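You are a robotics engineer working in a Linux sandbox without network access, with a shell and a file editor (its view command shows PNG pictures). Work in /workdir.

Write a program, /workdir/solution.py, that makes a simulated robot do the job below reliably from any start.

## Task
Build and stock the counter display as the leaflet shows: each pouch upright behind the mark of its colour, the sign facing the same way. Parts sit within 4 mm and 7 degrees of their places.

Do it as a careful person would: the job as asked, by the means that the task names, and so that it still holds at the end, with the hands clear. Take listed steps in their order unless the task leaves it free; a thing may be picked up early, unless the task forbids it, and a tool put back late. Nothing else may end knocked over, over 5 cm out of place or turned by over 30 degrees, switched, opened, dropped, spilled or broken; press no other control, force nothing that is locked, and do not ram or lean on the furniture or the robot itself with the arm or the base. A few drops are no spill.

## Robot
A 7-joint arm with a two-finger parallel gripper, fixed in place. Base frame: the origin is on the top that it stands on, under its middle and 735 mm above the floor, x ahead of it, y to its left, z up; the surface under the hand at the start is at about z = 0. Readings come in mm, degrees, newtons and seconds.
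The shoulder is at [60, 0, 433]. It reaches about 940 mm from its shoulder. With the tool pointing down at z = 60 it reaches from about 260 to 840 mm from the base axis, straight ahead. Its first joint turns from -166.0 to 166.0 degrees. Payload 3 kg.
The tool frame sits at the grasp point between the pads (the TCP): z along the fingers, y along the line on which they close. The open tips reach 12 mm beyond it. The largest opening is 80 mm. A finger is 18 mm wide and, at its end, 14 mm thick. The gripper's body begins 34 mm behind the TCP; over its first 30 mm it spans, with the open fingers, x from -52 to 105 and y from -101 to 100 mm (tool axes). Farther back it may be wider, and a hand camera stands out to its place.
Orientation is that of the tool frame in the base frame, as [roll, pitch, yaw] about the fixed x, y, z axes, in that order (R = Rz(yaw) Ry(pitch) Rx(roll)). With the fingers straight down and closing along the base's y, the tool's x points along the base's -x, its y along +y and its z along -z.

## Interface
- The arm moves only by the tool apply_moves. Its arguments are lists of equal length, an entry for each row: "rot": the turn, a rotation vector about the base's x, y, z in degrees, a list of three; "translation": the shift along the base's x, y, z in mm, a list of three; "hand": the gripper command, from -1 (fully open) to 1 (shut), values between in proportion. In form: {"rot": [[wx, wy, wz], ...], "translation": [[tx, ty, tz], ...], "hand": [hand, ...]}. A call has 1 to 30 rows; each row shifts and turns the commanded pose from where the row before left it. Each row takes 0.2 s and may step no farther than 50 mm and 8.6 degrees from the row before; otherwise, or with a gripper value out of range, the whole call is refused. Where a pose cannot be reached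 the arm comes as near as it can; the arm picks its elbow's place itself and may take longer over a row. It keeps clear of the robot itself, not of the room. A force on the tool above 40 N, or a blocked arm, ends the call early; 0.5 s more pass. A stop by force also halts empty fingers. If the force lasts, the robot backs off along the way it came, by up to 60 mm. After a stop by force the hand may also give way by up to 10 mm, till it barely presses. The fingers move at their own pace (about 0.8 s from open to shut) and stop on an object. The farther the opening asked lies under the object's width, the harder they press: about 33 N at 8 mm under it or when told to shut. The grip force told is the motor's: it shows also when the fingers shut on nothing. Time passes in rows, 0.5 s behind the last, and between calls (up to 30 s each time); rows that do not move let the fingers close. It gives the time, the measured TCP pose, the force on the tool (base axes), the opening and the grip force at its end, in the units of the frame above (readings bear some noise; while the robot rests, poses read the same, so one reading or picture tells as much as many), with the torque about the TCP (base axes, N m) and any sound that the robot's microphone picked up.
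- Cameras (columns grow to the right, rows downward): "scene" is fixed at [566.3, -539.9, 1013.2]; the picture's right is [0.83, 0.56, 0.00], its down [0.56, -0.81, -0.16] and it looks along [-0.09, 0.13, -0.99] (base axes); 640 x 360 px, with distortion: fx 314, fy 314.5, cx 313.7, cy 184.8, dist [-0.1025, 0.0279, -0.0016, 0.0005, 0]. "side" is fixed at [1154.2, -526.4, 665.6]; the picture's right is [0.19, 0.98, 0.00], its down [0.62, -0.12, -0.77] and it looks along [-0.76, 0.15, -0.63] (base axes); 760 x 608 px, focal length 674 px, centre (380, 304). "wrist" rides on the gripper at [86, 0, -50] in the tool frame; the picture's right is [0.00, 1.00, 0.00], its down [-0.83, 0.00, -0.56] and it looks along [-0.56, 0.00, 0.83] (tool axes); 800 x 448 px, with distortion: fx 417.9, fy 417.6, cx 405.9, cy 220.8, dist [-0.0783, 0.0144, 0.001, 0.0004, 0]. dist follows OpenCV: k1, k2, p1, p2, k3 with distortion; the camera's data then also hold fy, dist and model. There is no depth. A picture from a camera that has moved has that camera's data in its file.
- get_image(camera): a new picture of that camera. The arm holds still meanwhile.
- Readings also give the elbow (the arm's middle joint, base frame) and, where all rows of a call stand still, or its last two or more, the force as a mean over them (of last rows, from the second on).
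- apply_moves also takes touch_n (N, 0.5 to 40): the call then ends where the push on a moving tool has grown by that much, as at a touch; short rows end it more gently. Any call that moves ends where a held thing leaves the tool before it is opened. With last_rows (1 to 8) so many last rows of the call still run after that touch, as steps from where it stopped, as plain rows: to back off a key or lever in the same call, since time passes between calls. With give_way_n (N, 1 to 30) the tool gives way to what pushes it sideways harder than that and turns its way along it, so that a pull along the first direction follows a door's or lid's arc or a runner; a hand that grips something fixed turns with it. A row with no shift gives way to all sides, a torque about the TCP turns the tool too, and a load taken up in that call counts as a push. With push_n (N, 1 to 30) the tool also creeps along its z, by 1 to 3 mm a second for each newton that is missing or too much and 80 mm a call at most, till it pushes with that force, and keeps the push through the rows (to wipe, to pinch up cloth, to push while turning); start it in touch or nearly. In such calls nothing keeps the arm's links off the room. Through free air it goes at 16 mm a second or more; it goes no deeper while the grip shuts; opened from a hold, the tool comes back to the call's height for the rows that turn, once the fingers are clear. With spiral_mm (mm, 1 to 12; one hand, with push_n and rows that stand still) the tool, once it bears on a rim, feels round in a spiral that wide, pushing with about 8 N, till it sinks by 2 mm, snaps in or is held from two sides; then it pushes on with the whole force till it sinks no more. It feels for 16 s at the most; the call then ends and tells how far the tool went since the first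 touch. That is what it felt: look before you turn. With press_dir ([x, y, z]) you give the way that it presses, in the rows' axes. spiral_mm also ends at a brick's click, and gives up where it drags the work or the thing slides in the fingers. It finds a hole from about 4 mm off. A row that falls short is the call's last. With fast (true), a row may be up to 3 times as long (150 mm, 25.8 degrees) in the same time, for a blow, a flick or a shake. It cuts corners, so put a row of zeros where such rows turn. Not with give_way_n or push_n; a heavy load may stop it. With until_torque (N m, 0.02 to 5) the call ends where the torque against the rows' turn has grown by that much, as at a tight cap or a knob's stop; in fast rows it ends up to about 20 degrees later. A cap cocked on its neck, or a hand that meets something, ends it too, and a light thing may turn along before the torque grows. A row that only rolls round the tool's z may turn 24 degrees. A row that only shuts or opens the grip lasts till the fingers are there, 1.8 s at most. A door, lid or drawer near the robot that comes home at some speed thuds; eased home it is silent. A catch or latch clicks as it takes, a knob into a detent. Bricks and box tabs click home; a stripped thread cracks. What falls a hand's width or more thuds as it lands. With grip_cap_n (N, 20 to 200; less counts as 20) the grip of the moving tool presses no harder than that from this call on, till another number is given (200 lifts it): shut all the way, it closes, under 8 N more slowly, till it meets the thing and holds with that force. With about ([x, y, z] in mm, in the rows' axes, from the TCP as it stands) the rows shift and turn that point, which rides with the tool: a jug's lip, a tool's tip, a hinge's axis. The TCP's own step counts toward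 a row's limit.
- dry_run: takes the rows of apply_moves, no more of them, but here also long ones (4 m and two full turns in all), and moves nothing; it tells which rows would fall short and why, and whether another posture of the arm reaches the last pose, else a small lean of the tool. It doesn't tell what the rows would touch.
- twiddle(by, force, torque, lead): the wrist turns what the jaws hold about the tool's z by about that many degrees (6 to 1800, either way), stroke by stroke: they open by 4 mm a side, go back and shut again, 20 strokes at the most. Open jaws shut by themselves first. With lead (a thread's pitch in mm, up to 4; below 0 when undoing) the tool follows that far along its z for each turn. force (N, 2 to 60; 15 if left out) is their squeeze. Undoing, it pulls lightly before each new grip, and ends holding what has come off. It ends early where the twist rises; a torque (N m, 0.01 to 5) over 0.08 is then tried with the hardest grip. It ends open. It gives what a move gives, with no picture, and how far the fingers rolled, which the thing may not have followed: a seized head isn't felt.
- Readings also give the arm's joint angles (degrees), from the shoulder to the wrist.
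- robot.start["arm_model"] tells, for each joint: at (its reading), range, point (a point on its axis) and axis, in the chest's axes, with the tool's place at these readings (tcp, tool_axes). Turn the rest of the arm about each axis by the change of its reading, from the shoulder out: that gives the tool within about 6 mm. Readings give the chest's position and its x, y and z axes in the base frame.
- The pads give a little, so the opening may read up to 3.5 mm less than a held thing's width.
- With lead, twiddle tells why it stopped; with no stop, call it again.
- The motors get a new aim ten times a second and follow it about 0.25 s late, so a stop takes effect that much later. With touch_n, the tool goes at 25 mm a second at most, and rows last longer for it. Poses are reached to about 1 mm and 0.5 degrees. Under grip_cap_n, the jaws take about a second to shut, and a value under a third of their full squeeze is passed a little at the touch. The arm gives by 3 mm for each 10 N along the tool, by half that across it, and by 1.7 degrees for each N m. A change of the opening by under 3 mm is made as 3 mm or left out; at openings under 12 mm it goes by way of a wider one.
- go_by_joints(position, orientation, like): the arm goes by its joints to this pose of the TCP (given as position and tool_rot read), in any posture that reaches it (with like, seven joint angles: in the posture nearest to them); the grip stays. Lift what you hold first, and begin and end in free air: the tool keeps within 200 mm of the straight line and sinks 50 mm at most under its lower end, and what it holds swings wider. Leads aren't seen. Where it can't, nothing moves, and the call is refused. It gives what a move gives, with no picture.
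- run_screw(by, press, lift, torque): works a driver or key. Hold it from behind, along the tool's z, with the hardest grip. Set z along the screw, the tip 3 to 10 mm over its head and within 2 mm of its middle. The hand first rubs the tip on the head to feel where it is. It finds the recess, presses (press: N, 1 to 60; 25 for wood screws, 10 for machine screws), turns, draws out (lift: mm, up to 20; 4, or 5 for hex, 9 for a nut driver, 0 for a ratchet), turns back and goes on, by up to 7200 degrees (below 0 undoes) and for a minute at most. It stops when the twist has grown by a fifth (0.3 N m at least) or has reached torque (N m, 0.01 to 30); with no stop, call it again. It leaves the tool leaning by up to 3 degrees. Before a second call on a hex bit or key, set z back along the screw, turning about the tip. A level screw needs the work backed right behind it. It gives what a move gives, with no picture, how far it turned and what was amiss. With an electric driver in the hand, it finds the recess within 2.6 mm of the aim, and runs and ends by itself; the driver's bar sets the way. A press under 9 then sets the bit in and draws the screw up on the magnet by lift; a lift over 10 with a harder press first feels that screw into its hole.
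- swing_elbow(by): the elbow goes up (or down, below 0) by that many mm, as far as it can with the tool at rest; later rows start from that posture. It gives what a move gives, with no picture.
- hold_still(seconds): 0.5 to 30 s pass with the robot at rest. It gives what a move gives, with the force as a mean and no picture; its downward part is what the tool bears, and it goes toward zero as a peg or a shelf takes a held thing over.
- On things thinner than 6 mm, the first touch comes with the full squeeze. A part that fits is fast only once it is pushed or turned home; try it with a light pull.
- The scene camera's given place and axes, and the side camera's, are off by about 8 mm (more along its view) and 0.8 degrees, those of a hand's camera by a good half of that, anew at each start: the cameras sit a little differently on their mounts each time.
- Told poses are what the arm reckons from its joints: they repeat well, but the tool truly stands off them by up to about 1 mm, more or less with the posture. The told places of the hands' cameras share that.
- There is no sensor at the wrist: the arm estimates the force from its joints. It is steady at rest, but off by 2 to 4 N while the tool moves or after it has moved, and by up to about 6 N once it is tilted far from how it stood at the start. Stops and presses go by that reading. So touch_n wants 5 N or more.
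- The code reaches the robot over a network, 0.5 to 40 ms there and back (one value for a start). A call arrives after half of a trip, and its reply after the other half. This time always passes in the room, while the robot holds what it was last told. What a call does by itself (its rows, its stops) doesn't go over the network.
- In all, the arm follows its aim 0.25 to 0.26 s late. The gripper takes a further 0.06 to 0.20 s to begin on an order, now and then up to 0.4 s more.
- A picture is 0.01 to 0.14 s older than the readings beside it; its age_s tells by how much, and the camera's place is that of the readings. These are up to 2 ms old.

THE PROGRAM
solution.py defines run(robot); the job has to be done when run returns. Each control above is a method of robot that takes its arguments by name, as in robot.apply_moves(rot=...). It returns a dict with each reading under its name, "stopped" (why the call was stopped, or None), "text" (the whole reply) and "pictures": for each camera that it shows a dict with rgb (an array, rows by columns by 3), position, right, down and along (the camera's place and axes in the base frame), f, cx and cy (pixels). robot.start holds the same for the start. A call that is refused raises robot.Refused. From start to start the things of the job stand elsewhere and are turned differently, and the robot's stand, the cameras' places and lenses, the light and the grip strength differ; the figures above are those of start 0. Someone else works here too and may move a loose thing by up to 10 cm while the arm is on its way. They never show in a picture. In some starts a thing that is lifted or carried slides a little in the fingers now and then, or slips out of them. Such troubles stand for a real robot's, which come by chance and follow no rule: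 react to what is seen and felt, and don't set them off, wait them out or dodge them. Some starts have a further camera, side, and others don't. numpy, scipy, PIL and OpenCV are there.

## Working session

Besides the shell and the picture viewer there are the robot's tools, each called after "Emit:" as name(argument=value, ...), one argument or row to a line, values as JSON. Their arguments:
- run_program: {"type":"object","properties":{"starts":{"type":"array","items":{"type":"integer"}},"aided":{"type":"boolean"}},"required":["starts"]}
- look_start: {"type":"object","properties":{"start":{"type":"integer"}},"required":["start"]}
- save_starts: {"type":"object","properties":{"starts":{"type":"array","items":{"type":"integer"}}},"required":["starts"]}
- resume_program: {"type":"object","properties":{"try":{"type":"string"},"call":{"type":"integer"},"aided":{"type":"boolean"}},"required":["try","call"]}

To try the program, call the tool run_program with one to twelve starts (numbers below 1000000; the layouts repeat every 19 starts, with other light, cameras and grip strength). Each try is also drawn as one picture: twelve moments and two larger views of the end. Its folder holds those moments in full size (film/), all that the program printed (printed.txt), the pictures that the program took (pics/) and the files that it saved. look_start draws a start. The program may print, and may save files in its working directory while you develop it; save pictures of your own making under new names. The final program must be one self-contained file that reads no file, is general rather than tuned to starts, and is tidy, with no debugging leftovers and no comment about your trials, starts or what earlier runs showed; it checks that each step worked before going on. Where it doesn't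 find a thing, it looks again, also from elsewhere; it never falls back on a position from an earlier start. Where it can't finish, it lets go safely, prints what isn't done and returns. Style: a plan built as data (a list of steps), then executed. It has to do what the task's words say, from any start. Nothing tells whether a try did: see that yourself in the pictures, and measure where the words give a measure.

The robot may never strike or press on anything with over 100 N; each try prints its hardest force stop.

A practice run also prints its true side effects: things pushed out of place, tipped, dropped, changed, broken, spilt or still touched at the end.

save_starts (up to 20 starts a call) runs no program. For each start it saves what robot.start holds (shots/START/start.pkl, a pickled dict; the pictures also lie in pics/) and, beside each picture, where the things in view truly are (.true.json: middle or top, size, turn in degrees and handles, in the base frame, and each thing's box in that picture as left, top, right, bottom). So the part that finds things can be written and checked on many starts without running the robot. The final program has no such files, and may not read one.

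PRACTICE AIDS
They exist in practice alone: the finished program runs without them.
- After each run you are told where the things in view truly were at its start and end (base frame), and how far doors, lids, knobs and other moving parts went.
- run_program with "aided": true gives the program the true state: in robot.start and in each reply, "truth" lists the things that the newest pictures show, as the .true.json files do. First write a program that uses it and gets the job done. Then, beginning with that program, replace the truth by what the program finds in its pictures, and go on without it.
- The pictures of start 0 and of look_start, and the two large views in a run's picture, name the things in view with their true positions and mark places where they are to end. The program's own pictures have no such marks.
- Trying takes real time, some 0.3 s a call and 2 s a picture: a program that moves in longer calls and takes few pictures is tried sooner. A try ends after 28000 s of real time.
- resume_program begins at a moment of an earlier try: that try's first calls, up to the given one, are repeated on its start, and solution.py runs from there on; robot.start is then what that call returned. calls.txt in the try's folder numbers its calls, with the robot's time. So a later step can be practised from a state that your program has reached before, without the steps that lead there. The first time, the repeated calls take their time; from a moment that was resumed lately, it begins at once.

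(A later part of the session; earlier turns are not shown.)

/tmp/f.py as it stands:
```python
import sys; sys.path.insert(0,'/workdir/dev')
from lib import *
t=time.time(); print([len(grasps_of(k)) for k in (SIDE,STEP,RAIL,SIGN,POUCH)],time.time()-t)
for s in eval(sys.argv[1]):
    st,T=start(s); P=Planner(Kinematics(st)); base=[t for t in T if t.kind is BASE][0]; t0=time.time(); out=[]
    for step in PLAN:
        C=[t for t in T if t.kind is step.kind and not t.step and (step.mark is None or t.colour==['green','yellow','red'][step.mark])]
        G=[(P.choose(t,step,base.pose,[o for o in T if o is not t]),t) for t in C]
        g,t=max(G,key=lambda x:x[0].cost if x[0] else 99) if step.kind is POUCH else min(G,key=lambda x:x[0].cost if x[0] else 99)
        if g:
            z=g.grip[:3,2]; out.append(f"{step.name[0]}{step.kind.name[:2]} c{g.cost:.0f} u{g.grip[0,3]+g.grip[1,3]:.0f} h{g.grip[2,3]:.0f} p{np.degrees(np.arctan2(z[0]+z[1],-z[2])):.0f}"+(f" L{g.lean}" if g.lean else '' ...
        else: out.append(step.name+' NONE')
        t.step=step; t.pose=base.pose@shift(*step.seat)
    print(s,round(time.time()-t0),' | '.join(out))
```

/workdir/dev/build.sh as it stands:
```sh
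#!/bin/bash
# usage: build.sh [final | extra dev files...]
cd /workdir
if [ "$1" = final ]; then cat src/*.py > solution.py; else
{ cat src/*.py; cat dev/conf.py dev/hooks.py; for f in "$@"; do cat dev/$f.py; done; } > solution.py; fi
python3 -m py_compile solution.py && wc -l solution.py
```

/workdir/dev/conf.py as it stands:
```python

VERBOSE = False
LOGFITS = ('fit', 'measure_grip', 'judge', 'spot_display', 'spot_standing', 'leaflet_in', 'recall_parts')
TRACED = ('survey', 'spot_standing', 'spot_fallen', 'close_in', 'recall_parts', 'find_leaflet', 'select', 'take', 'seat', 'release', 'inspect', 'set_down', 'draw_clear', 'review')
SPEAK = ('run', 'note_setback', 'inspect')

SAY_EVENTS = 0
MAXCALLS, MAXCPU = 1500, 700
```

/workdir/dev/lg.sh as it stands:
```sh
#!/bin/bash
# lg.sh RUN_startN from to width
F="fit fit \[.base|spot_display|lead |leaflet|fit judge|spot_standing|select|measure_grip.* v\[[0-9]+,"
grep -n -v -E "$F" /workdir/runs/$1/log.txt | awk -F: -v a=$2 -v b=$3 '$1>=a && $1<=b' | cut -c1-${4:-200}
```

View /tmp/v.png

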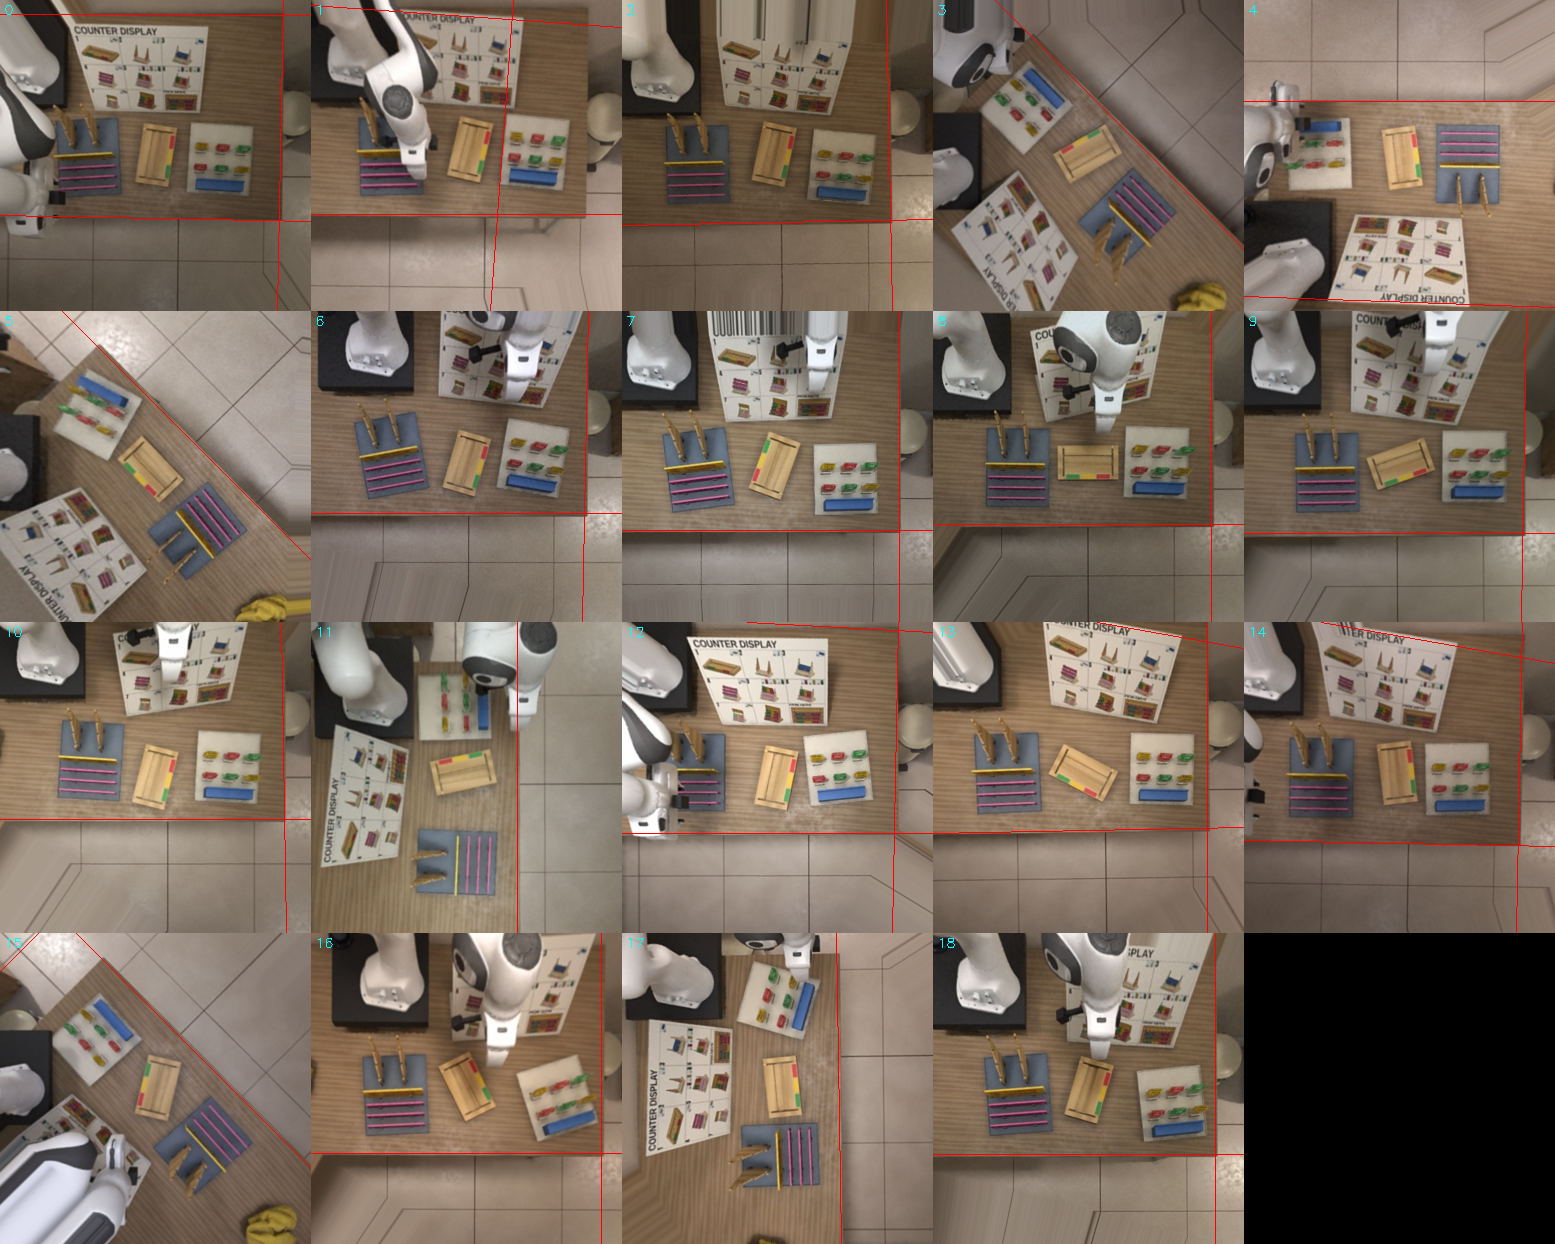

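```bash
cd /workdir; grep -n -E "spot_standing|spot_fallen|missing|lead |mount" runs/037_start101/log.txt | head -64 | cut -c1-190; dev/lg.sh 037_start101 158 200
```

```text
2:    lead [ 401.51 -421.97   11.97] of [(0.77, 349, -409), (0.75, 459, -434), (0.52, 334, -464), (0.51, 474, -379), (0.5, 439, -494)]
7:    mount [-0.44  4.31 -6.1  -0.15 -0.09  0.48] quality 1.00 views 6 base [ 350.65 -384.35    0.1     0.14   -0.09   73.2 ]
9:    missing {'side card': 2, 'step block blue': 1, 'rail pink': 3, 'pouch yellow': 2, 'pouch green': 2, 'pouch red': 2, 'sign yellow': 1} cpu 0.0 []
10:    lead [ 622.04 -418.95   47.99] of [(0.83, 684, -444), (0.82, 539, -339), (0.81, 694, -369), (0.79, 79, -454), (0.78, 604, -429)]
11:[43] t=68.0 spot_standing
12:    fit spot_standing ['pouch'] v[9, 10, 11] d=[ 0.02  0.02  0.14 -0.04  0.    0.04] s=0.64 n=108 ends=0.74 w=3
13:    fit spot_standing ['pouch'] v[9, 10, 11] d=[ 0.5  -0.08 -0.01  0.    0.01 -0.03] s=0.22 n=25 ends=0.50 w=1
14:    fit spot_standing ['pouch'] v[9, 10, 11] d=[-0.02  0.03  0.33 -0.01 -0.01  0.  ] s=0.62 n=108 ends=0.63 w=3
15:    fit spot_standing ['pouch'] v[9, 10, 11] d=[ 0.45 -0.76 -0.05  0.02  0.01 -0.05] s=0.13 n=32 ends=0.78 w=1
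16:    fit spot_standing ['pouch'] v[9, 10, 11] d=[ 0.    0.07  0.46 -0.06 -0.02  0.06] s=0.57 n=108 ends=0.73 w=3
17:    fit spot_standing ['pouch'] v[9, 10, 11] d=[-1.08 -0.77 -0.05  0.02 -0.03  0.08] s=0.14 n=22 ends=0.43 w=0
18:    fit spot_standing ['pouch'] v[9, 10, 11] d=[ 0.01  0.03  0.13 -0.06 -0.    0.04] s=0.84 n=82 ends=0.56 w=3
19:    fit spot_standing ['pouch'] v[9, 10, 11] d=[ 0.3   0.55  0.04 -0.01  0.01 -0.06] s=0.04 n=46 ends=0.18 w=0
20:    fit spot_standing ['pouch'] v[9, 10, 11] d=[-0.    0.08  0.   -0.1  -0.01 -0.03] s=0.84 n=87 ends=0.59 w=3
21:    fit spot_standing ['pouch'] v[9, 10, 11] d=[ 0.3   0.56 -0.04 -0.01  0.01  0.06] s=0.04 n=46 ends=0.18 w=0
22:    fit spot_standing ['pouch'] v[9, 10, 11] d=[-0.    0.01  0.02 -0.03 -0.   -0.04] s=0.76 n=81 ends=0.56 w=3
23:    fit spot_standing ['pouch'] v[9, 10, 11] d=[-0.09  0.09  0.01 -0.   -0.    0.01] s=0.05 n=44 ends=0.22 w=0
24:    fit spot_standing ['step block'] v[9, 10, 11] d=[ 0.   -0.05 -0.22  0.09 -0.01  0.  ] s=0.88 n=532 ends=0.73 w=3
25:    fit spot_standing ['step block'] v[9, 10, 11] d=[-0.34 -0.68 -0.93  0.01  0.06 -0.04] s=0.68 n=427 ends=0.60 w=3
26:    missing {'side card': 2, 'rail pink': 3, 'sign yellow': 1} cpu 18.2 []
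27:    lead [  70.03 -424.63   30.04] of [(0.8, 74, -454), (0.79, 74, -414), (0.77, 79, -494), (0.76, 69, -379), (0.76, 69, -379)]
28:[55] t=106.2 spot_standing
29:    fit spot_standing ['sign'] v[13, 14, 15] d=[-0.08  0.93  0.97 -0.14 -0.01  0.05] s=0.89 n=603 ends=0.80 w=3
30:    fit spot_standing ['sign'] v[13, 14, 15] d=[-0.1  -0.96 -0.97 -0.13 -0.02 -0.05] s=0.82 n=581 ends=0.57 w=3
31:    fit spot_standing ['rail'] v[13, 14, 15] d=[ 0.04 -0.08  0.81  0.25  0.06  0.  ] s=0.92 n=485 ends=0.83 w=3
32:    fit spot_standing ['rail'] v[13, 14, 15] d=[ 0.06  0.06 -0.76  0.22 -0.11 -0.05] s=0.85 n=469 ends=0.57 w=3
33:    fit spot_standing ['rail'] v[13, 14, 15] d=[-0.02 -0.07 -0.52  0.21 -0.03  0.  ] s=0.83 n=505 ends=0.54 w=3
34:    fit spot_standing ['rail'] v[13, 14, 15] d=[-0.55  0.06  0.53  0.24  0.02 -0.01] s=0.80 n=502 ends=0.46 w=3
35:    fit spot_standing ['rail'] v[13, 14, 15] d=[-0.02 -0.1   0.72  0.3  -0.05 -0.  ] s=0.80 n=408 ends=0.64 w=3
36:    fit spot_standing ['rail'] v[13, 14, 15] d=[-0.08  0.06 -0.69  0.33  0.03 -0.02] s=0.77 n=398 ends=0.48 w=3
37:    fit spot_standing ['side'] v[13, 14, 15] d=[-0.3   0.17  0.44 -0.12 -0.21 -0.  ] s=0.89 n=528 ends=0.91 w=3
38:    fit spot_standing ['side'] v[13, 14, 15] d=[ 0.36  0.24  0.28 -0.12 -0.25 -0.25] s=0.40 n=565 ends=0.52 w=3
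39:    fit spot_standing ['side'] v[13, 14, 15] d=[-0.37  0.27  0.99 -0.18 -0.25 -0.  ] s=0.86 n=599 ends=0.88 w=3
40:    fit spot_standing ['side'] v[13, 14, 15] d=[ 0.41  0.13  0.13  0.16 -0.34 -0.13] s=0.37 n=655 ends=0.39 w=3
41:    missing {'rail pink': 1} cpu 17.6 []
42:    lead [  35.76 -278.47   84.06] of [(0.8, 79, -454), (0.77, 79, -494), (0.61, 79, -414), (0.35, 609, -403), (0.35, 688, -419)]
43:[65] t=138.1 spot_standing
44:    fit spot_standing ['rail'] v[17, 18, 19] d=[-0.27  0.1   0.66 -0.21 -0.15 -0.02] s=0.79 n=269 ends=0.40 w=2
45:    fit spot_standing ['rail'] v[17, 18, 19] d=[-0.14 -0.09 -0.65 -0.22  0.12  0.03] s=0.77 n=264 ends=0.39 w=2
46:    missing {'rail pink': 1} cpu 4.0 []
47:    lead [  81.76 -496.5    21.67] of [(0.8, 74, -454), (0.8, 74, -414), (0.76, 79, -494), (0.35, 609, -403), (0.35, 688, -419)]
48:[75] t=154.7 spot_standing
49:    fit spot_standing ['rail'] v[21, 22, 23] d=[-0.02  0.    0.65 -0.01 -0.07  0.  ] s=0.66 n=650 ends=0.60 w=2
50:    fit spot_standing ['rail'] v[21, 22, 23] d=[-1.08 -0.03 -0.66  0.03  0.1  -0.02] s=0.64 n=604 ends=0.44 w=2
51:    missing {'rail pink': 1} cpu 4.2 []
52:[75] t=154.7 spot_fallen
53:    missing {} cpu 32.0 [('rail', [76.0, -470.0, 33.0], 179)]
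57:    missing {} cpu 102.9 [('rail', [76.0, -470.0, 33.0], 179)]
159:    lead [  65.6  -413.67   30.84] of [(1.0, 76, -470), (1.0, 69, -434), (1.0, 62, -395), (1.0, 55, -355), (1.0, 544, -310)]
164:    lead [ 615.98 -364.18   52.18] of [(1.0, 544, -310), (1.0, 623, -325), (1.0, 702, -339), (1.0, 531, -389), (1.0, 688, -419)]
171:    missing {'rail pink': 2} cpu 3.2 []
172:    lead [  65.76 -414.05   26.86] of [(1.0, 62, -395), (0.7, 76, -470)]
173:[308] t=526.9 spot_standing
174:    fit spot_standing ['rail'] v[66, 67, 68] d=[ 0.   -0.06  0.51  0.2  -0.03 -0.  ] s=0.90 n=592 ends=0.68 w=3
175:    fit spot_standing ['rail'] v[66, 67, 68] d=[-0.06  0.05 -0.51  0.23  0.04 -0.01] s=0.85 n=577 ends=0.47 w=3
176:    fit spot_standing ['rail'] v[66, 67, 68] d=[ 0.02 -0.05  0.11  0.19  0.14 -0.02] s=0.81 n=415 ends=0.13 w=3
177:    fit spot_standing ['rail'] v[66, 67, 68] d=[ 2.25  0.08 -0.13  0.18 -0.2  -0.04] s=0.76 n=405 ends=0.19 w=3
178:    missing {'rail pink': 1} cpu 4.2 []
179:    lead [  69.38 -432.91   28.89] of [(1.0, 62, -395), (0.7, 76, -470)]
180:[319] t=550.1 spot_standing
181:    fit spot_standing ['rail'] v[69, 70, 71] d=[ 0.02 -0.02  0.8   0.06  0.01  0.01] s=0.78 n=501 ends=0.79 w=3
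182:    fit spot_standing ['rail'] v[69, 70, 71] d=[-0.09  0.02 -0.78  0.03  0.01  0.  ] s=0.72 n=492 ends=0.60 w=3
183:    missing {} cpu 3.1 []
187:    missing {} cpu 20.7 []
158:[276] t=469.7 recall_parts
160:    fit recall_parts ['rail'] v[60, 61, 62] d=[ 1.02  2.47  1.53  0.39 -0.04  0.2 ] s=0.71 n=530 ends=0.34 w=3
161:    fit recall_parts ['rail'] v[60, 61, 62] d=[ 0.25  0.45  0.32 -0.06  0.37  0.21] s=0.80 n=455 ends=0.69 w=3
162:    fit recall_parts ['rail'] v[60, 61, 62] d=[-0.08  0.82  0.09  0.14  0.08 -0.13] s=0.67 n=448 ends=0.82 w=2
163:    fit recall_parts ['sign'] v[60, 61, 62] d=[ 0.16  0.83  0.46  0.28  0.09 -0.04] s=0.72 n=615 ends=0.69 w=3
165:    fit recall_parts ['pouch'] v[63, 64, 65] d=[ 0.32  1.06  0.72 -0.09 -0.01  0.77] s=0.61 n=110 ends=0.48 w=3
166:    fit recall_parts ['pouch'] v[63, 64, 65] d=[ 0.19  0.41  0.21 -0.01  0.02  0.35] s=0.78 n=112 ends=0.78 w=3
167:    fit recall_parts ['pouch'] v[63, 64, 65] d=[-0.85  0.25  0.41 -0.05  0.01  0.19] s=0.68 n=112 ends=0.56 w=3
168:    fit recall_parts ['pouch'] v[63, 64, 65] d=[ 0.81 -0.14  0.2  -0.03  0.    0.1 ] s=0.80 n=92 ends=0.71 w=3
169:    fit recall_parts ['pouch'] v[63, 64, 65] d=[ 0.52 -0.85  0.11 -0.02  0.02  0.28] s=0.63 n=92 ends=0.56 w=3
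170:    fit recall_parts ['pouch'] v[63, 64, 65] d=[ 0.43  0.35  0.3  -0.06 -0.01  0.14] s=0.74 n=92 ends=0.74 w=3
171:    missing {'rail pink': 2} cpu 3.2 []
178:    missing {'rail pink': 1} cpu 4.2 []
183:    missing {} cpu 3.1 []
187:    missing {} cpu 20.7 []
188:[319] t=550.1 review
198:    grasp [ 0.  0. 24.] z [ 0.  0. -1.] x [-1.  0. -0.] lean 0 cost 0.4 at [  75.65 -473.61    6.51] seat [  0. -40.  30.] width 5.5 cpu 5.9
199:[328] t=576.1 take front rail
200:    fit fit ['rail'] v[75, 76] d=[ 0.1   0.21  0.41  0.01 -0.13 -0.01] s=0.90 n=452 ends=0.70 w=2
```

```bash
cd /workdir; dev/build.sh
```

```text
2352 solution.py
```

Emit:
run_program(
  starts=[105,106,107,108,109,110,111,112,113,114],
)

```text
start 105: the program ran to its end; ended at 1759 s after 997 calls; force stops 0; side effects: none; picture: runs/038_start105/film.png
truly, at the start (base frame, mm): display base middle [411.0, -418.0, 12.0], turned 76.0 degrees; display side middle [110.0, -260.0, 90.0], turned -4.0 degrees; display side middle [200.0, -265.0, 90.0], turned -4.0 degrees; blue step block middle [696.0, -484.0, 37.0], turned -3.0 degrees; pink rail middle [147.0, -475.0, 24.0], turned -4.0 degrees; pink rail middle [149.0, -435.0, 24.0], turned -4.0 degrees; pink rail middle [152.0, -396.0, 24.0], turned -4.0 degrees; yellow sign board middle [154.0, -356.0, 40.0], turned -4.0 degrees; chilli pouch middle [620.0, -417.0, 52.0], turned -3.0 degrees; lime pouch middle [700.0, -422.0, 52.0], turned -3.0 degrees; cheese pouch middle [780.0, -426.0, 52.0], turned -3.0 degrees; cheese pouch middle [624.0, -337.0, 52.0], turned -3.0 degrees; chilli pouch middle [704.0, -342.0, 52.0], turned -3.0 degrees; lime pouch middle [784.0, -346.0, 52.0], turned -3.0 degrees; counter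 display leaflet middle [491.0, -44.0, 133.0], turned 9.0 degrees
truly, at the end (base frame, mm): display base middle [409.0, -423.0, 12.0], turned 76.0 degrees; display side middle [433.0, -331.0, 94.0], turned 76.0 degrees; display side middle [385.0, -515.0, 94.0], turned 76.0 degrees; blue step block middle [400.0, -422.0, 47.0], turned 76.0 degrees; pink rail middle [448.0, -433.0, 48.0], turned 75.0 degrees; pink rail middle [386.0, -417.0, 123.0], turned -104.0 degrees; pink rail middle [417.0, -424.0, 88.0], turned -105.0 degrees; yellow sign board middle [370.0, -414.0, 176.0], turned 76.0 degrees; chilli pouch middle [414.0, -365.0, 110.0], turned 76.0 degrees; lime pouch middle [418.0, -486.0, 70.0], turned -105.0 degrees; cheese pouch middle [399.0, -422.0, 110.0], turned 76.0 degrees; cheese pouch middle [431.0, -431.0, 70.0], turned -105.0 degrees; chilli pouch middle [447.0, -372.0, 70.0], turned -105.0 degrees; lime pouch middle [387.0, -478.0, 110.0], turned 75.0 degrees; pouch tray middle [702.0, -377.0, 13.0], turned -3.0 degrees; display parts tray middle [155.0, -351.0, 13.0], turned -4.0 degrees
Setback: a move was stopped: stopped in row 6: the held thing left the tool; the commanded pose is now the measured one
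Setback: the back left pouch does not sit as it should
Setback: the back left pouch does not sit as it should
Setback: the back left pouch does not sit as it should
Setback: the front middle pouch does not sit as it should
The display is done.
   base [ 409.3 -423.8] 74.9 marks ('green', 'yellow', 'red')
END calls 997 pics 201 time 1759.3 cpu 429

start 106: the program ran to its end; ended at 1477 s after 806 calls; force stops 0; side effects: none; picture: runs/038_start106/film.png
truly, at the start (base frame, mm): display base middle [325.0, -247.0, 12.0], turned -168.0 degrees; display side middle [205.0, -642.0, 90.0], turned 87.0 degrees; display side middle [209.0, -552.0, 90.0], turned 87.0 degrees; blue step block middle [400.0, 9.0, 37.0], turned 91.0 degrees; pink rail middle [420.0, -602.0, 24.0], turned 87.0 degrees; pink rail middle [380.0, -600.0, 24.0], turned 87.0 degrees; pink rail middle [340.0, -598.0, 24.0], turned 87.0 degrees; yellow sign board middle [300.0, -596.0, 40.0], turned 87.0 degrees; chilli pouch middle [339.0, -72.0, 52.0], turned 91.0 degrees; lime pouch middle [337.0, 8.0, 52.0], turned 91.0 degrees; cheese pouch middle [336.0, 88.0, 52.0], turned 91.0 degrees; cheese pouch middle [259.0, -73.0, 52.0], turned 91.0 degrees; chilli pouch middle [257.0, 7.0, 52.0], turned 91.0 degrees; lime pouch middle [256.0, 87.0, 52.0], turned 91.0 degrees; counter display leaflet middle [-8.0, -353.0, 133.0], turned 84.0 degrees; display parts tray middle [295.0, -596.0, 13.0], turned 87.0 degrees
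truly, at the end (base frame, mm): display base middle [325.0, -247.0, 12.0], turned -168.0 degrees; display side middle [418.0, -228.0, 94.0], turned -168.0 degrees; display side middle [232.0, -267.0, 94.0], turned -168.0 degrees; blue step block middle [326.0, -255.0, 47.0], turned -168.0 degrees; pink rail middle [316.0, -208.0, 48.0], turned -168.0 degrees; pink rail middle [324.0, -239.0, 88.0], turned 12.0 degrees; pink rail middle [330.0, -271.0, 123.0], turned -168.0 degrees; yellow sign board middle [332.0, -286.0, 176.0], turned -168.0 degrees; chilli pouch middle [263.0, -236.0, 70.0], turned -168.0 degrees; lime pouch middle [378.0, -213.0, 70.0], turned -168.0 degrees; cheese pouch middle [322.0, -223.0, 70.0], turned 12.0 degrees; cheese pouch middle [326.0, -257.0, 110.0], turned 12.0 degrees; chilli pouch middle [269.0, -268.0, 110.0], turned -168.0 degrees; lime pouch middle [386.0, -243.0, 110.0], turned 12.0 degrees; pouch tray middle [296.0, 8.0, 13.0], turned 91.0 degrees
Setback: the back middle pouch does not sit as it should
Setback: a move was stopped: a pose is out of reach
Setback: a swing was stopped: it found no way there; nothing moved
The display is done.
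   base [ 326.1 -247.9] -168.2 marks ('green', 'yellow', 'red')
END calls 806 pics 161 time 1477.3 cpu 405

start 107: the program ran to its end; ended at 1270 s after 734 calls; force stops 0; side effects: none; picture: runs/038_start107/film.png
truly, at the start (base frame, mm): display base middle [454.0, -369.0, 12.0], turned 78.0 degrees; display side middle [70.0, -253.0, 90.0], turned -1.0 degrees; display side middle [160.0, -254.0, 90.0], turned -1.0 degrees; blue step block middle [709.0, -436.0, 37.0], turned 6.0 degrees; pink rail middle [118.0, -467.0, 24.0], turned -1.0 degrees; pink rail middle [119.0, -427.0, 24.0], turned -1.0 degrees; pink rail middle [119.0, -387.0, 24.0], turned -1.0 degrees; yellow sign board middle [119.0, -347.0, 40.0], turned -1.0 degrees; chilli pouch middle [623.0, -381.0, 52.0], turned 6.0 degrees; lime pouch middle [702.0, -373.0, 52.0], turned 6.0 degrees; cheese pouch middle [782.0, -366.0, 52.0], turned 6.0 degrees; cheese pouch middle [615.0, -302.0, 52.0], turned 6.0 degrees; chilli pouch middle [694.0, -294.0, 52.0], turned 6.0 degrees; lime pouch middle [774.0, -286.0, 52.0], turned 6.0 degrees; counter display leaflet middle [447.0, -59.0, 133.0], turned -1.0 degrees; pouch tray middle [698.0, -329.0, 13.0], turned 6.0 degrees
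truly, at the end (base frame, mm): display base middle [452.0, -370.0, 12.0], turned 78.0 degrees; display side middle [472.0, -277.0, 94.0], turned 78.0 degrees; display side middle [432.0, -463.0, 94.0], turned 78.0 degrees; blue step block middle [444.0, -370.0, 47.0], turned 78.0 degrees; pink rail middle [492.0, -378.0, 48.0], turned -102.0 degrees; pink rail middle [428.0, -366.0, 123.0], turned 78.0 degrees; pink rail middle [460.0, -371.0, 88.0], turned -102.0 degrees; yellow sign board middle [413.0, -363.0, 176.0], turned 78.0 degrees; chilli pouch middle [488.0, -319.0, 70.0], turned 77.0 degrees; lime pouch middle [432.0, -428.0, 110.0], turned 77.0 degrees; cheese pouch middle [445.0, -368.0, 110.0], turned -103.0 degrees; cheese pouch middle [477.0, -374.0, 70.0], turned -103.0 degrees; chilli pouch middle [457.0, -310.0, 110.0], turned -103.0 degrees; lime pouch middle [463.0, -434.0, 70.0], turned 77.0 degrees; counter display leaflet middle [447.0, -59.0, 133.0], turned -1.0 degrees; pouch tray middle [698.0, -329.0, 13.0], turned 6.0 degrees
Setback: the left side will not go in
The display is done.
   base [ 453.1 -369.9] 77.2 marks ('green', 'yellow', 'red')
END calls 734 pics 148 time 1269.7 cpu 377

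start 108: the program ran to its end; ended at 1224 s after 680 calls; force stops 0; side effects: none; picture: runs/038_start108/film.png
truly, at the start (base frame, mm): display base middle [440.0, -364.0, 12.0], turned -28.0 degrees; display side middle [90.0, -272.0, 90.0], turned 2.0 degrees; display side middle [180.0, -269.0, 90.0], turned 2.0 degrees; blue step block middle [744.0, -456.0, 37.0], turned -2.0 degrees; pink rail middle [146.0, -483.0, 24.0], turned 2.0 degrees; pink rail middle [145.0, -443.0, 24.0], turned 2.0 degrees; pink rail middle [144.0, -403.0, 24.0], turned 2.0 degrees; yellow sign board middle [143.0, -363.0, 40.0], turned 2.0 degrees; chilli pouch middle [666.0, -390.0, 52.0], turned -2.0 degrees; lime pouch middle [746.0, -393.0, 52.0], turned -2.0 degrees; cheese pouch middle [826.0, -395.0, 52.0], turned -2.0 degrees; cheese pouch middle [669.0, -310.0, 52.0], turned -2.0 degrees; chilli pouch middle [749.0, -313.0, 52.0], turned -2.0 degrees; lime pouch middle [829.0, -315.0, 52.0], turned -2.0 degrees; counter display leaflet middle [540.0, -34.0, 133.0], turned -10.0 degrees; pouch tray middle [748.0, -348.0, 13.0], turned -2.0 degrees
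truly, at the end (base frame, mm): display base middle [440.0, -362.0, 12.0], turned -28.0 degrees; display side middle [524.0, -407.0, 94.0], turned -28.0 degrees; display side middle [356.0, -317.0, 94.0], turned -28.0 degrees; blue step block middle [443.0, -354.0, 47.0], turned -28.0 degrees; pink rail middle [422.0, -398.0, 48.0], turned -28.0 degrees; pink rail middle [436.0, -369.0, 88.0], turned -28.0 degrees; pink rail middle [452.0, -341.0, 123.0], turned -28.0 degrees; yellow sign board middle [459.0, -327.0, 176.0], turned -28.0 degrees; chilli pouch middle [496.0, -382.0, 110.0], turned -28.0 degrees; lime pouch middle [376.0, -357.0, 70.0], turned -28.0 degrees; cheese pouch middle [444.0, -354.0, 110.0], turned -28.0 degrees; cheese pouch middle [429.0, -384.0, 70.0], turned -28.0 degrees; chilli pouch middle [480.0, -411.0, 70.0], turned -28.0 degrees; lime pouch middle [392.0, -327.0, 110.0], turned -28.0 degrees; counter display leaflet middle [540.0, -34.0, 133.0], turned -10.0 degrees; pouch tray middle [748.0, -348.0, 13.0], turned -2.0 degrees
The display is done.
   base [ 439.2 -361.1] -27.8 marks ('green', 'yellow', 'red')
END calls 680 pics 138 time 1224.3 cpu 368

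start 109: the simulator could not run this start; take another

start 110: the simulator could not run this start; take another

start 111: the simulator could not run this start; take another

start 112: the program ran to its end; ended at 2236 s after 1150 calls; force stops 0; side effects: none; picture: runs/038_start112/film.png
truly, at the start (base frame, mm): display base middle [362.0, -393.0, 12.0], turned 95.0 degrees; display side middle [259.0, -723.0, 90.0], turned 92.0 degrees; display side middle [257.0, -633.0, 90.0], turned 92.0 degrees; blue step block middle [450.0, -80.0, 37.0], turned 73.0 degrees; pink rail middle [471.0, -667.0, 24.0], turned 92.0 degrees; pink rail middle [431.0, -668.0, 24.0], turned 92.0 degrees; pink rail middle [391.0, -669.0, 24.0], turned 92.0 degrees; yellow sign board middle [351.0, -670.0, 40.0], turned 92.0 degrees; chilli pouch middle [367.0, -139.0, 52.0], turned 73.0 degrees; lime pouch middle [390.0, -62.0, 52.0], turned 73.0 degrees; cheese pouch middle [413.0, 14.0, 52.0], turned 73.0 degrees; cheese pouch middle [290.0, -115.0, 52.0], turned 73.0 degrees; chilli pouch middle [313.0, -39.0, 52.0], turned 73.0 degrees; lime pouch middle [337.0, 38.0, 52.0], turned 73.0 degrees; pouch tray middle [347.0, -49.0, 13.0], turned 73.0 degrees
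truly, at the end (base frame, mm): display base middle [360.0, -393.0, 12.0], turned 95.0 degrees; display side middle [351.0, -299.0, 94.0], turned 96.0 degrees; display side middle [369.0, -489.0, 94.0], turned 95.0 degrees; blue step block middle [352.0, -393.0, 47.0], turned 95.0 degrees; pink rail middle [400.0, -390.0, 48.0], turned -84.0 degrees; pink rail middle [368.0, -393.0, 88.0], turned -84.0 degrees; pink rail middle [336.0, -396.0, 123.0], turned 96.0 degrees; yellow sign board middle [321.0, -398.0, 176.0], turned 96.0 degrees; chilli pouch middle [379.0, -333.0, 70.0], turned -85.0 degrees; lime pouch middle [391.0, -449.0, 70.0], turned 95.0 degrees; cheese pouch middle [385.0, -390.0, 70.0], turned -85.0 degrees; cheese pouch middle [351.0, -392.0, 110.0], turned -84.0 degrees; chilli pouch middle [345.0, -335.0, 110.0], turned -84.0 degrees; lime pouch middle [357.0, -452.0, 110.0], turned 96.0 degrees
Setback: the back right pouch does not sit as it should
Setback: a swing was stopped: the held thing left the tool; the commanded pose is now the measured one
Setback: the front middle pouch does not sit as it should
Setback: the front right pouch does not sit as it should
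Setback: the back rail is not to be seen in its place
Setback: no rail can be taken
Setback: no rail can be taken
Setback: no rail can be taken
Setback: no rail can be taken
Setback: no rail can be taken
Setback: no rail can be taken
ion=shifts, hand=hand, **options))
                        ~~~~~~~~~~~~~~~~~~~~~~^^^^^^^^^^^^^^^^^^^^^^^^^^^^^^^^^^^^^^^^^^^^^^^^^^^^^
  File "solution.py", line 2218, in call
    raise RuntimeError('cut off for time')
RuntimeError: cut off for time

   base [ 360.9 -391.6] 95.4 marks ('green', 'yellow', 'red')
END calls 1151 pics 248 time 2235.7 cpu 707

start 113: the program ran to its end; ended at 1303 s after 729 calls; force stops 0; side effects: none; picture: runs/038_start113/film.png
truly, at the start (base frame, mm): display base middle [379.0, -338.0, 12.0], turned 74.0 degrees; display side middle [45.0, -264.0, 90.0], turned 4.0 degrees; display side middle [134.0, -258.0, 90.0], turned 4.0 degrees; blue step block middle [717.0, -494.0, 37.0], turned 6.0 degrees; pink rail middle [110.0, -473.0, 24.0], turned 4.0 degrees; pink rail middle [107.0, -433.0, 24.0], turned 4.0 degrees; pink rail middle [104.0, -393.0, 24.0], turned 4.0 degrees; yellow sign board middle [101.0, -353.0, 40.0], turned 4.0 degrees; chilli pouch middle [631.0, -439.0, 52.0], turned 6.0 degrees; lime pouch middle [711.0, -431.0, 52.0], turned 6.0 degrees; cheese pouch middle [790.0, -423.0, 52.0], turned 6.0 degrees; cheese pouch middle [623.0, -359.0, 52.0], turned 6.0 degrees; chilli pouch middle [703.0, -351.0, 52.0], turned 6.0 degrees; lime pouch middle [783.0, -344.0, 52.0], turned 6.0 degrees; display parts tray middle [101.0, -348.0, 13.0], turned 4.0 degrees
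truly, at the end (base frame, mm): display base middle [378.0, -338.0, 12.0], turned 74.0 degrees; display side middle [405.0, -247.0, 94.0], turned 74.0 degrees; display side middle [351.0, -429.0, 94.0], turned 74.0 degrees; blue step block middle [370.0, -337.0, 47.0], turned 73.0 degrees; pink rail middle [417.0, -349.0, 48.0], turned -107.0 degrees; pink rail middle [386.0, -341.0, 88.0], turned 74.0 degrees; pink rail middle [355.0, -330.0, 123.0], turned -106.0 degrees; yellow sign board middle [340.0, -328.0, 176.0], turned 73.0 degrees; chilli pouch middle [419.0, -287.0, 70.0], turned -107.0 degrees; lime pouch middle [386.0, -401.0, 70.0], turned -107.0 degrees; cheese pouch middle [369.0, -337.0, 110.0], turned 73.0 degrees; cheese pouch middle [402.0, -343.0, 70.0], turned -107.0 degrees; chilli pouch middle [386.0, -281.0, 110.0], turned 73.0 degrees; lime pouch middle [354.0, -394.0, 110.0], turned 73.0 degrees; counter display leaflet middle [510.0, -56.0, 133.0], turned -4.0 degrees; pouch tray middle [706.0, -386.0, 13.0], turned 6.0 degrees
The display is done.
   base [ 379.6 -338.8] 73.1 marks ('green', 'yellow', 'red')
END calls 729 pics 147 time 1303.2 cpu 383

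start 114: the simulator could not run this start; take another
```

```bash
cd /workdir; for s in 105 106 112; do echo == $s; grep -n -E "fit judge \['pouch|Setback|inspect|seat .*pouch|review" runs/038_start$s/log.txt | sed -n '/pouch/,$p' | cut -c1-150 | grep -v "inspect$" | head -48; done
```

```text
== 105
270:[459] t=959.9 seat back middle pouch
291:    fit judge ['pouch'] v[100, 101] d=[ 1.76 -0.07  0.19  0.01  0.01 -0.5 ] s=0.76 n=49 ends=0.86 w=2
300:[505] t=1028.5 seat back left pouch
321:    fit judge ['pouch'] v[109, 110] d=[ 3.09  0.31  0.38  0.08 -0.   -0.64] s=0.93 n=50 ends=0.72 w=2
328:    fit judge ['pouch'] v[109, 110, 111, 112, 113] d=[ 0.21  0.34 -0.03  0.47 -0.04 -0.07] s=0.73 n=149 ends=0.51 w=5
329:Setback: the back left pouch does not sit as it should
337:[555] t=1096.0 seat back left pouch
359:    fit judge ['pouch'] v[119, 120] d=[-4.34 -0.16  0.19 -0.13 -0.02 -0.69] s=0.96 n=49 ends=0.78 w=2
366:    fit judge ['pouch'] v[119, 120, 121, 122, 123] d=[ 0.09 -0.26 -0.07 -0.57  0.16 -0.05] s=0.75 n=149 ends=0.51 w=5
367:Setback: the back left pouch does not sit as it should
375:[607] t=1166.3 seat back left pouch
396:    fit judge ['pouch'] v[129, 130] d=[ 3.57  0.51 -0.08  0.1  -0.07 -0.47] s=0.84 n=52 ends=0.76 w=2
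403:    fit judge ['pouch'] v[129, 130, 131, 132, 133] d=[-0.03  0.15 -0.21  0.38 -0.12 -0.12] s=0.77 n=150 ends=0.75 w=5
404:Setback: the back left pouch does not sit as it should
412:[662] t=1242.0 seat back left pouch
441:    fit judge ['pouch'] v[139, 140] d=[-0.05  1.33  0.36  0.08  0.06 -0.77] s=0.84 n=52 ends=0.50 w=2
450:[710] t=1314.0 seat back right pouch
473:    fit judge ['pouch'] v[148, 149] d=[ 1.98 -2.62  0.61  0.16  0.04 -0.62] s=0.92 n=50 ends=0.93 w=2
482:[759] t=1385.2 seat front middle pouch
499:    fit judge ['pouch'] v[157, 158] d=[ 2.78  0.25  0.94  0.03  0.14 -0.74] s=0.80 n=49 ends=0.86 w=2
506:    fit judge ['pouch'] v[157, 158, 159, 160, 161] d=[ 0.07  0.82 -0.18  1.11 -0.19 -0.4 ] s=0.76 n=148 ends=0.70 w=5
507:Setback: the front middle pouch does not sit as it should
515:[812] t=1462.9 seat front middle pouch
533:    fit judge ['pouch'] v[167, 168] d=[-2.95 -0.12 -0.22 -0.04 -0.06 -0.52] s=0.84 n=50 ends=0.87 w=2
542:[860] t=1537.3 seat front left pouch
559:    fit judge ['pouch'] v[176, 177] d=[-0.84  0.17 -0.47 -0.13 -0.06 -1.04] s=0.91 n=49 ends=0.62 w=2
568:[909] t=1614.4 seat front right pouch
583:    fit judge ['pouch'] v[185, 186] d=[-1.55 -0.25 -0.19 -0.08 -0.02 -0.8 ] s=0.97 n=49 ends=0.83 w=2
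614:[978] t=1722.4 review
622:    fit judge ['pouch'] v[196, 197, 198] d=[ 0.63 -0.89  0.91 -0.03  0.    0.58] s=0.71 n=80 ends=0.74 w=3
623:    fit judge ['pouch'] v[196, 197, 198] d=[-0.45 -1.34 -0.6   0.12  0.11 -0.08] s=0.71 n=81 ends=0.69 w=3
624:    fit judge ['pouch'] v[196, 197, 198] d=[-1.09 -0.76 -0.13  0.21  0.06  0.74] s=0.69 n=95 ends=0.46 w=3
625:    fit judge ['pouch'] v[196, 197, 198] d=[-0.91 -0.27 -0.89 -0.05 -0.05  0.01] s=0.75 n=89 ends=0.71 w=3
626:    fit judge ['pouch'] v[196, 197, 198] d=[-0.48 -0.01  0.   -0.02  0.02 -0.28] s=0.52 n=93 ends=0.60 w=2
627:    fit judge ['pouch'] v[196, 197, 198] d=[ 0.24 -0.4   0.09 -0.23 -0.04 -0.09] s=0.84 n=87 ends=0.86 w=3
633:    fit judge ['pouch'] v[199, 200] d=[ 0.82  0.5   0.07  0.04  0.01 -0.23] s=0.72 n=62 ends=0.59 w=2
== 106
208:[358] t=761.2 seat back middle pouch
225:    fit judge ['pouch'] v[78, 79] d=[ 2.68 -0.3   1.02  0.03 -0.01  0.12] s=0.73 n=50 ends=0.64 w=2
232:    fit judge ['pouch'] v[78, 79, 80, 81, 82] d=[ 0.6   0.3  -1.39 -0.4   0.15 -1.54] s=0.56 n=158 ends=0.69 w=5
233:Setback: the back middle pouch does not sit as it should
241:[409] t=838.5 seat back middle pouch
256:    fit judge ['pouch'] v[88, 89] d=[-1.8  -1.18  1.11  0.08 -0.04  0.26] s=0.71 n=49 ends=0.56 w=2
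265:[457] t=914.3 seat back left pouch
283:    fit judge ['pouch'] v[97, 98] d=[ 1.41 -0.11  0.34  0.04  0.11 -0.4 ] s=0.80 n=51 ends=0.73 w=2
291:Setback: a move was stopped: a pose is out of reach
294:Setback: a swing was stopped: it found no way there; nothing moved
318:[537] t=1045.0 review
326:    fit judge ['pouch'] v[107, 108, 109] d=[ 0.46  0.64 -0.43  0.06  0.02 -0.13] s=0.71 n=76 ends=0.84 w=3
327:    fit judge ['pouch'] v[107, 108, 109] d=[-0.98 -0.24  0.3  -0.01 -0.04  0.05] s=0.50 n=66 ends=0.47 w=2
337:[574] t=1101.6 seat back right pouch
354:    fit judge ['pouch'] v[118, 119] d=[ 0.67  0.4   0.83 -0.07 -0.08 -0.01] s=0.70 n=51 ends=0.73 w=2
363:[623] t=1176.9 seat front middle pouch
378:    fit judge ['pouch'] v[127, 128] d=[ 2.79 -0.71  1.24 -0.01 -0.01 -0.14] s=0.78 n=45 ends=0.69 w=2
387:[670] t=1259.7 seat front left pouch
402:    fit judge ['pouch'] v[136, 137] d=[-0.07  1.22  0.1  -0.13 -0.03 -0.75] s=0.80 n=49 ends=0.54 w=2
411:[717] t=1344.4 seat front right pouch
426:    fit judge ['pouch'] v[145, 146] d=[-0.84  0.89  0.12  0.02  0.01  0.12] s=0.76 n=42 ends=0.83 w=1
452:[786] t=1447.3 review
460:    fit judge ['pouch'] v[156, 157, 158] d=[ 0.15  0.06 -0.77  0.18 -0.01 -0.03] s=0.83 n=45 ends=0.78 w=2
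461:    fit judge ['pouch'] v[156, 157, 158] d=[-0.74 -0.13 -0.   -0.   -0.   -0.06] s=0.41 n=47 ends=0.47 w=1
462:    fit judge ['pouch'] v[156, 157, 158] d=[ 0.05 -0.13 -0.04  0.03  0.01 -0.1 ] s=0.43 n=70 ends=0.72 w=2
463:    fit judge ['pouch'] v[156, 157, 158] d=[-1.1  -0.16 -0.34 -0.01 -0.05 -0.13] s=0.52 n=48 ends=0.83 w=2
464:    fit judge ['pouch'] v[156, 157, 158] d=[-1.41 -2.02  0.11  0.05 -0.01  0.23] s=0.14 n=46 ends=0.25 w=0
465:    fit judge ['pouch'] v[156, 157, 158] d=[-0.07 -0.33 -0.7  -0.08 -0.03 -0.31] s=0.65 n=49 ends=0.85 w=2
471:    fit judge ['pouch'] v[159, 160] d=[ 0.06 -0.01  0.12 -0.04 -0.06 -0.11] s=0.91 n=48 ends=0.80 w=2
== 112
212:[363] t=744.5 seat back middle pouch
228:    fit judge ['pouch'] v[82, 83] d=[-3.26  0.94  0.16  0.   -0.05  0.02] s=0.72 n=53 ends=0.95 w=2
237:[410] t=821.6 seat back left pouch
252:    fit judge ['pouch'] v[91, 92] d=[ 0.2  -1.02  0.65 -0.04 -0.06  0.07] s=0.75 n=53 ends=0.65 w=2
261:[459] t=898.8 seat back right pouch
282:    fit judge ['pouch'] v[100, 101] d=[-3.55  0.69  0.69 -0.06 -0.06 -0.38] s=0.73 n=53 ends=0.83 w=2
289:    fit judge ['pouch'] v[100, 101, 102, 103, 104] d=[ 0.08 -0.06 -0.22  0.84 -0.24  0.12] s=0.73 n=138 ends=0.64 w=4
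290:Setback: the back right pouch does not sit as it should
298:[513] t=978.2 seat back right pouch
300:Setback: a swing was stopped: the held thing left the tool; the commanded pose is now the measured one
329:[585] t=1120.2 review
337:    fit judge ['pouch'] v[126, 127, 128] d=[ 0.6  -0.94 -0.03  0.02 -0.15 -0.73] s=0.71 n=82 ends=0.75 w=3
338:    fit judge ['pouch'] v[126, 127, 128] d=[-0.89  0.24 -0.92 -0.03  0.08 -0.22] s=0.74 n=84 ends=0.60 w=3
367:[673] t=1306.2 seat back right pouch
382:    fit judge ['pouch'] v[146, 147] d=[-1.9   0.11  1.12  0.02 -0.06  0.05] s=0.79 n=53 ends=0.71 w=2
391:[721] t=1378.6 seat front middle pouch
406:    fit judge ['pouch'] v[155, 156] d=[-2.54  0.42  0.44 -0.03 -0.11 -0.3 ] s=0.67 n=51 ends=0.81 w=2
413:    fit judge ['pouch'] v[155, 156, 157, 158, 159] d=[ 0.19  1.29  0.04  1.63 -0.23 -0.05] s=0.80 n=136 ends=0.73 w=5
414:Setback: the front middle pouch does not sit as it should
422:[773] t=1466.2 seat front middle pouch
437:    fit judge ['pouch'] v[165, 166] d=[ 0.34  0.3   0.68  0.04 -0.02 -0.26] s=0.72 n=51 ends=0.81 w=2
446:[818] t=1539.5 seat front left pouch
465:    fit judge ['pouch'] v[174, 175] d=[ 0.2   0.34 -0.16 -0.02  0.01 -0.45] s=0.63 n=51 ends=0.62 w=2
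474:[868] t=1620.1 seat front right pouch
491:    fit judge ['pouch'] v[183, 184] d=[-3.16 -0.04  0.61  0.05 -0.02 -0.21] s=0.82 n=51 ends=0.73 w=2
498:    fit judge ['pouch'] v[183, 184, 185, 186, 187] d=[-0.25  1.03  0.09  1.38 -0.01 -0.17] s=0.79 n=147 ends=0.64 w=5
499:Setback: the front right pouch does not sit as it should
507:[919] t=1704.4 seat front right pouch
522:    fit judge ['pouch'] v[193, 194] d=[ 0.83 -0.13  0.63  0.07  0.03 -0.41] s=0.86 n=51 ends=0.93 w=2
553:[988] t=1811.2 review
561:    fit judge ['pouch'] v[204, 205, 206] d=[-0.13 -1.18 -0.44  0.01 -0.01  0.11] s=0.72 n=78 ends=0.65 w=3
562:    fit judge ['pouch'] v[204, 205, 206] d=[ 1.22  0.85 -0.44 -0.14 -0.04 -0.52] s=0.77 n=80 ends=0.69 w=3
563:    fit judge ['pouch'] v[204, 205, 206] d=[ 1.38 -1.   -1.23  0.18 -0.02  0.35] s=0.82 n=76 ends=0.94 w=3
564:    fit judge ['pouch'] v[204, 205, 206] d=[-0.1  -0.54 -0.75 -0.01 -0.04  0.21] s=0.55 n=99 ends=0.49 w=3
565:    fit judge ['pouch'] v[204, 205, 206] d=[-0.86  0.22 -0.44 -0.   -0.    0.03] s=0.42 n=96 ends=0.51 w=3
566:    fit judge ['pouch'] v[204, 205, 206] d=[ 0.99  0.   -0.66  0.02 -0.   -0.4 ] s=0.57 n=104 ends=0.75 w=3
580:Setback: the back rail is not to be seen in its place
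599:Setback: no rail can be taken
618:Setback: no rail can be taken
637:Setback: no rail can be taken
656:Setback: no rail can be taken
675:Setback: no rail can be taken
694:Setback: no rail can be taken
```

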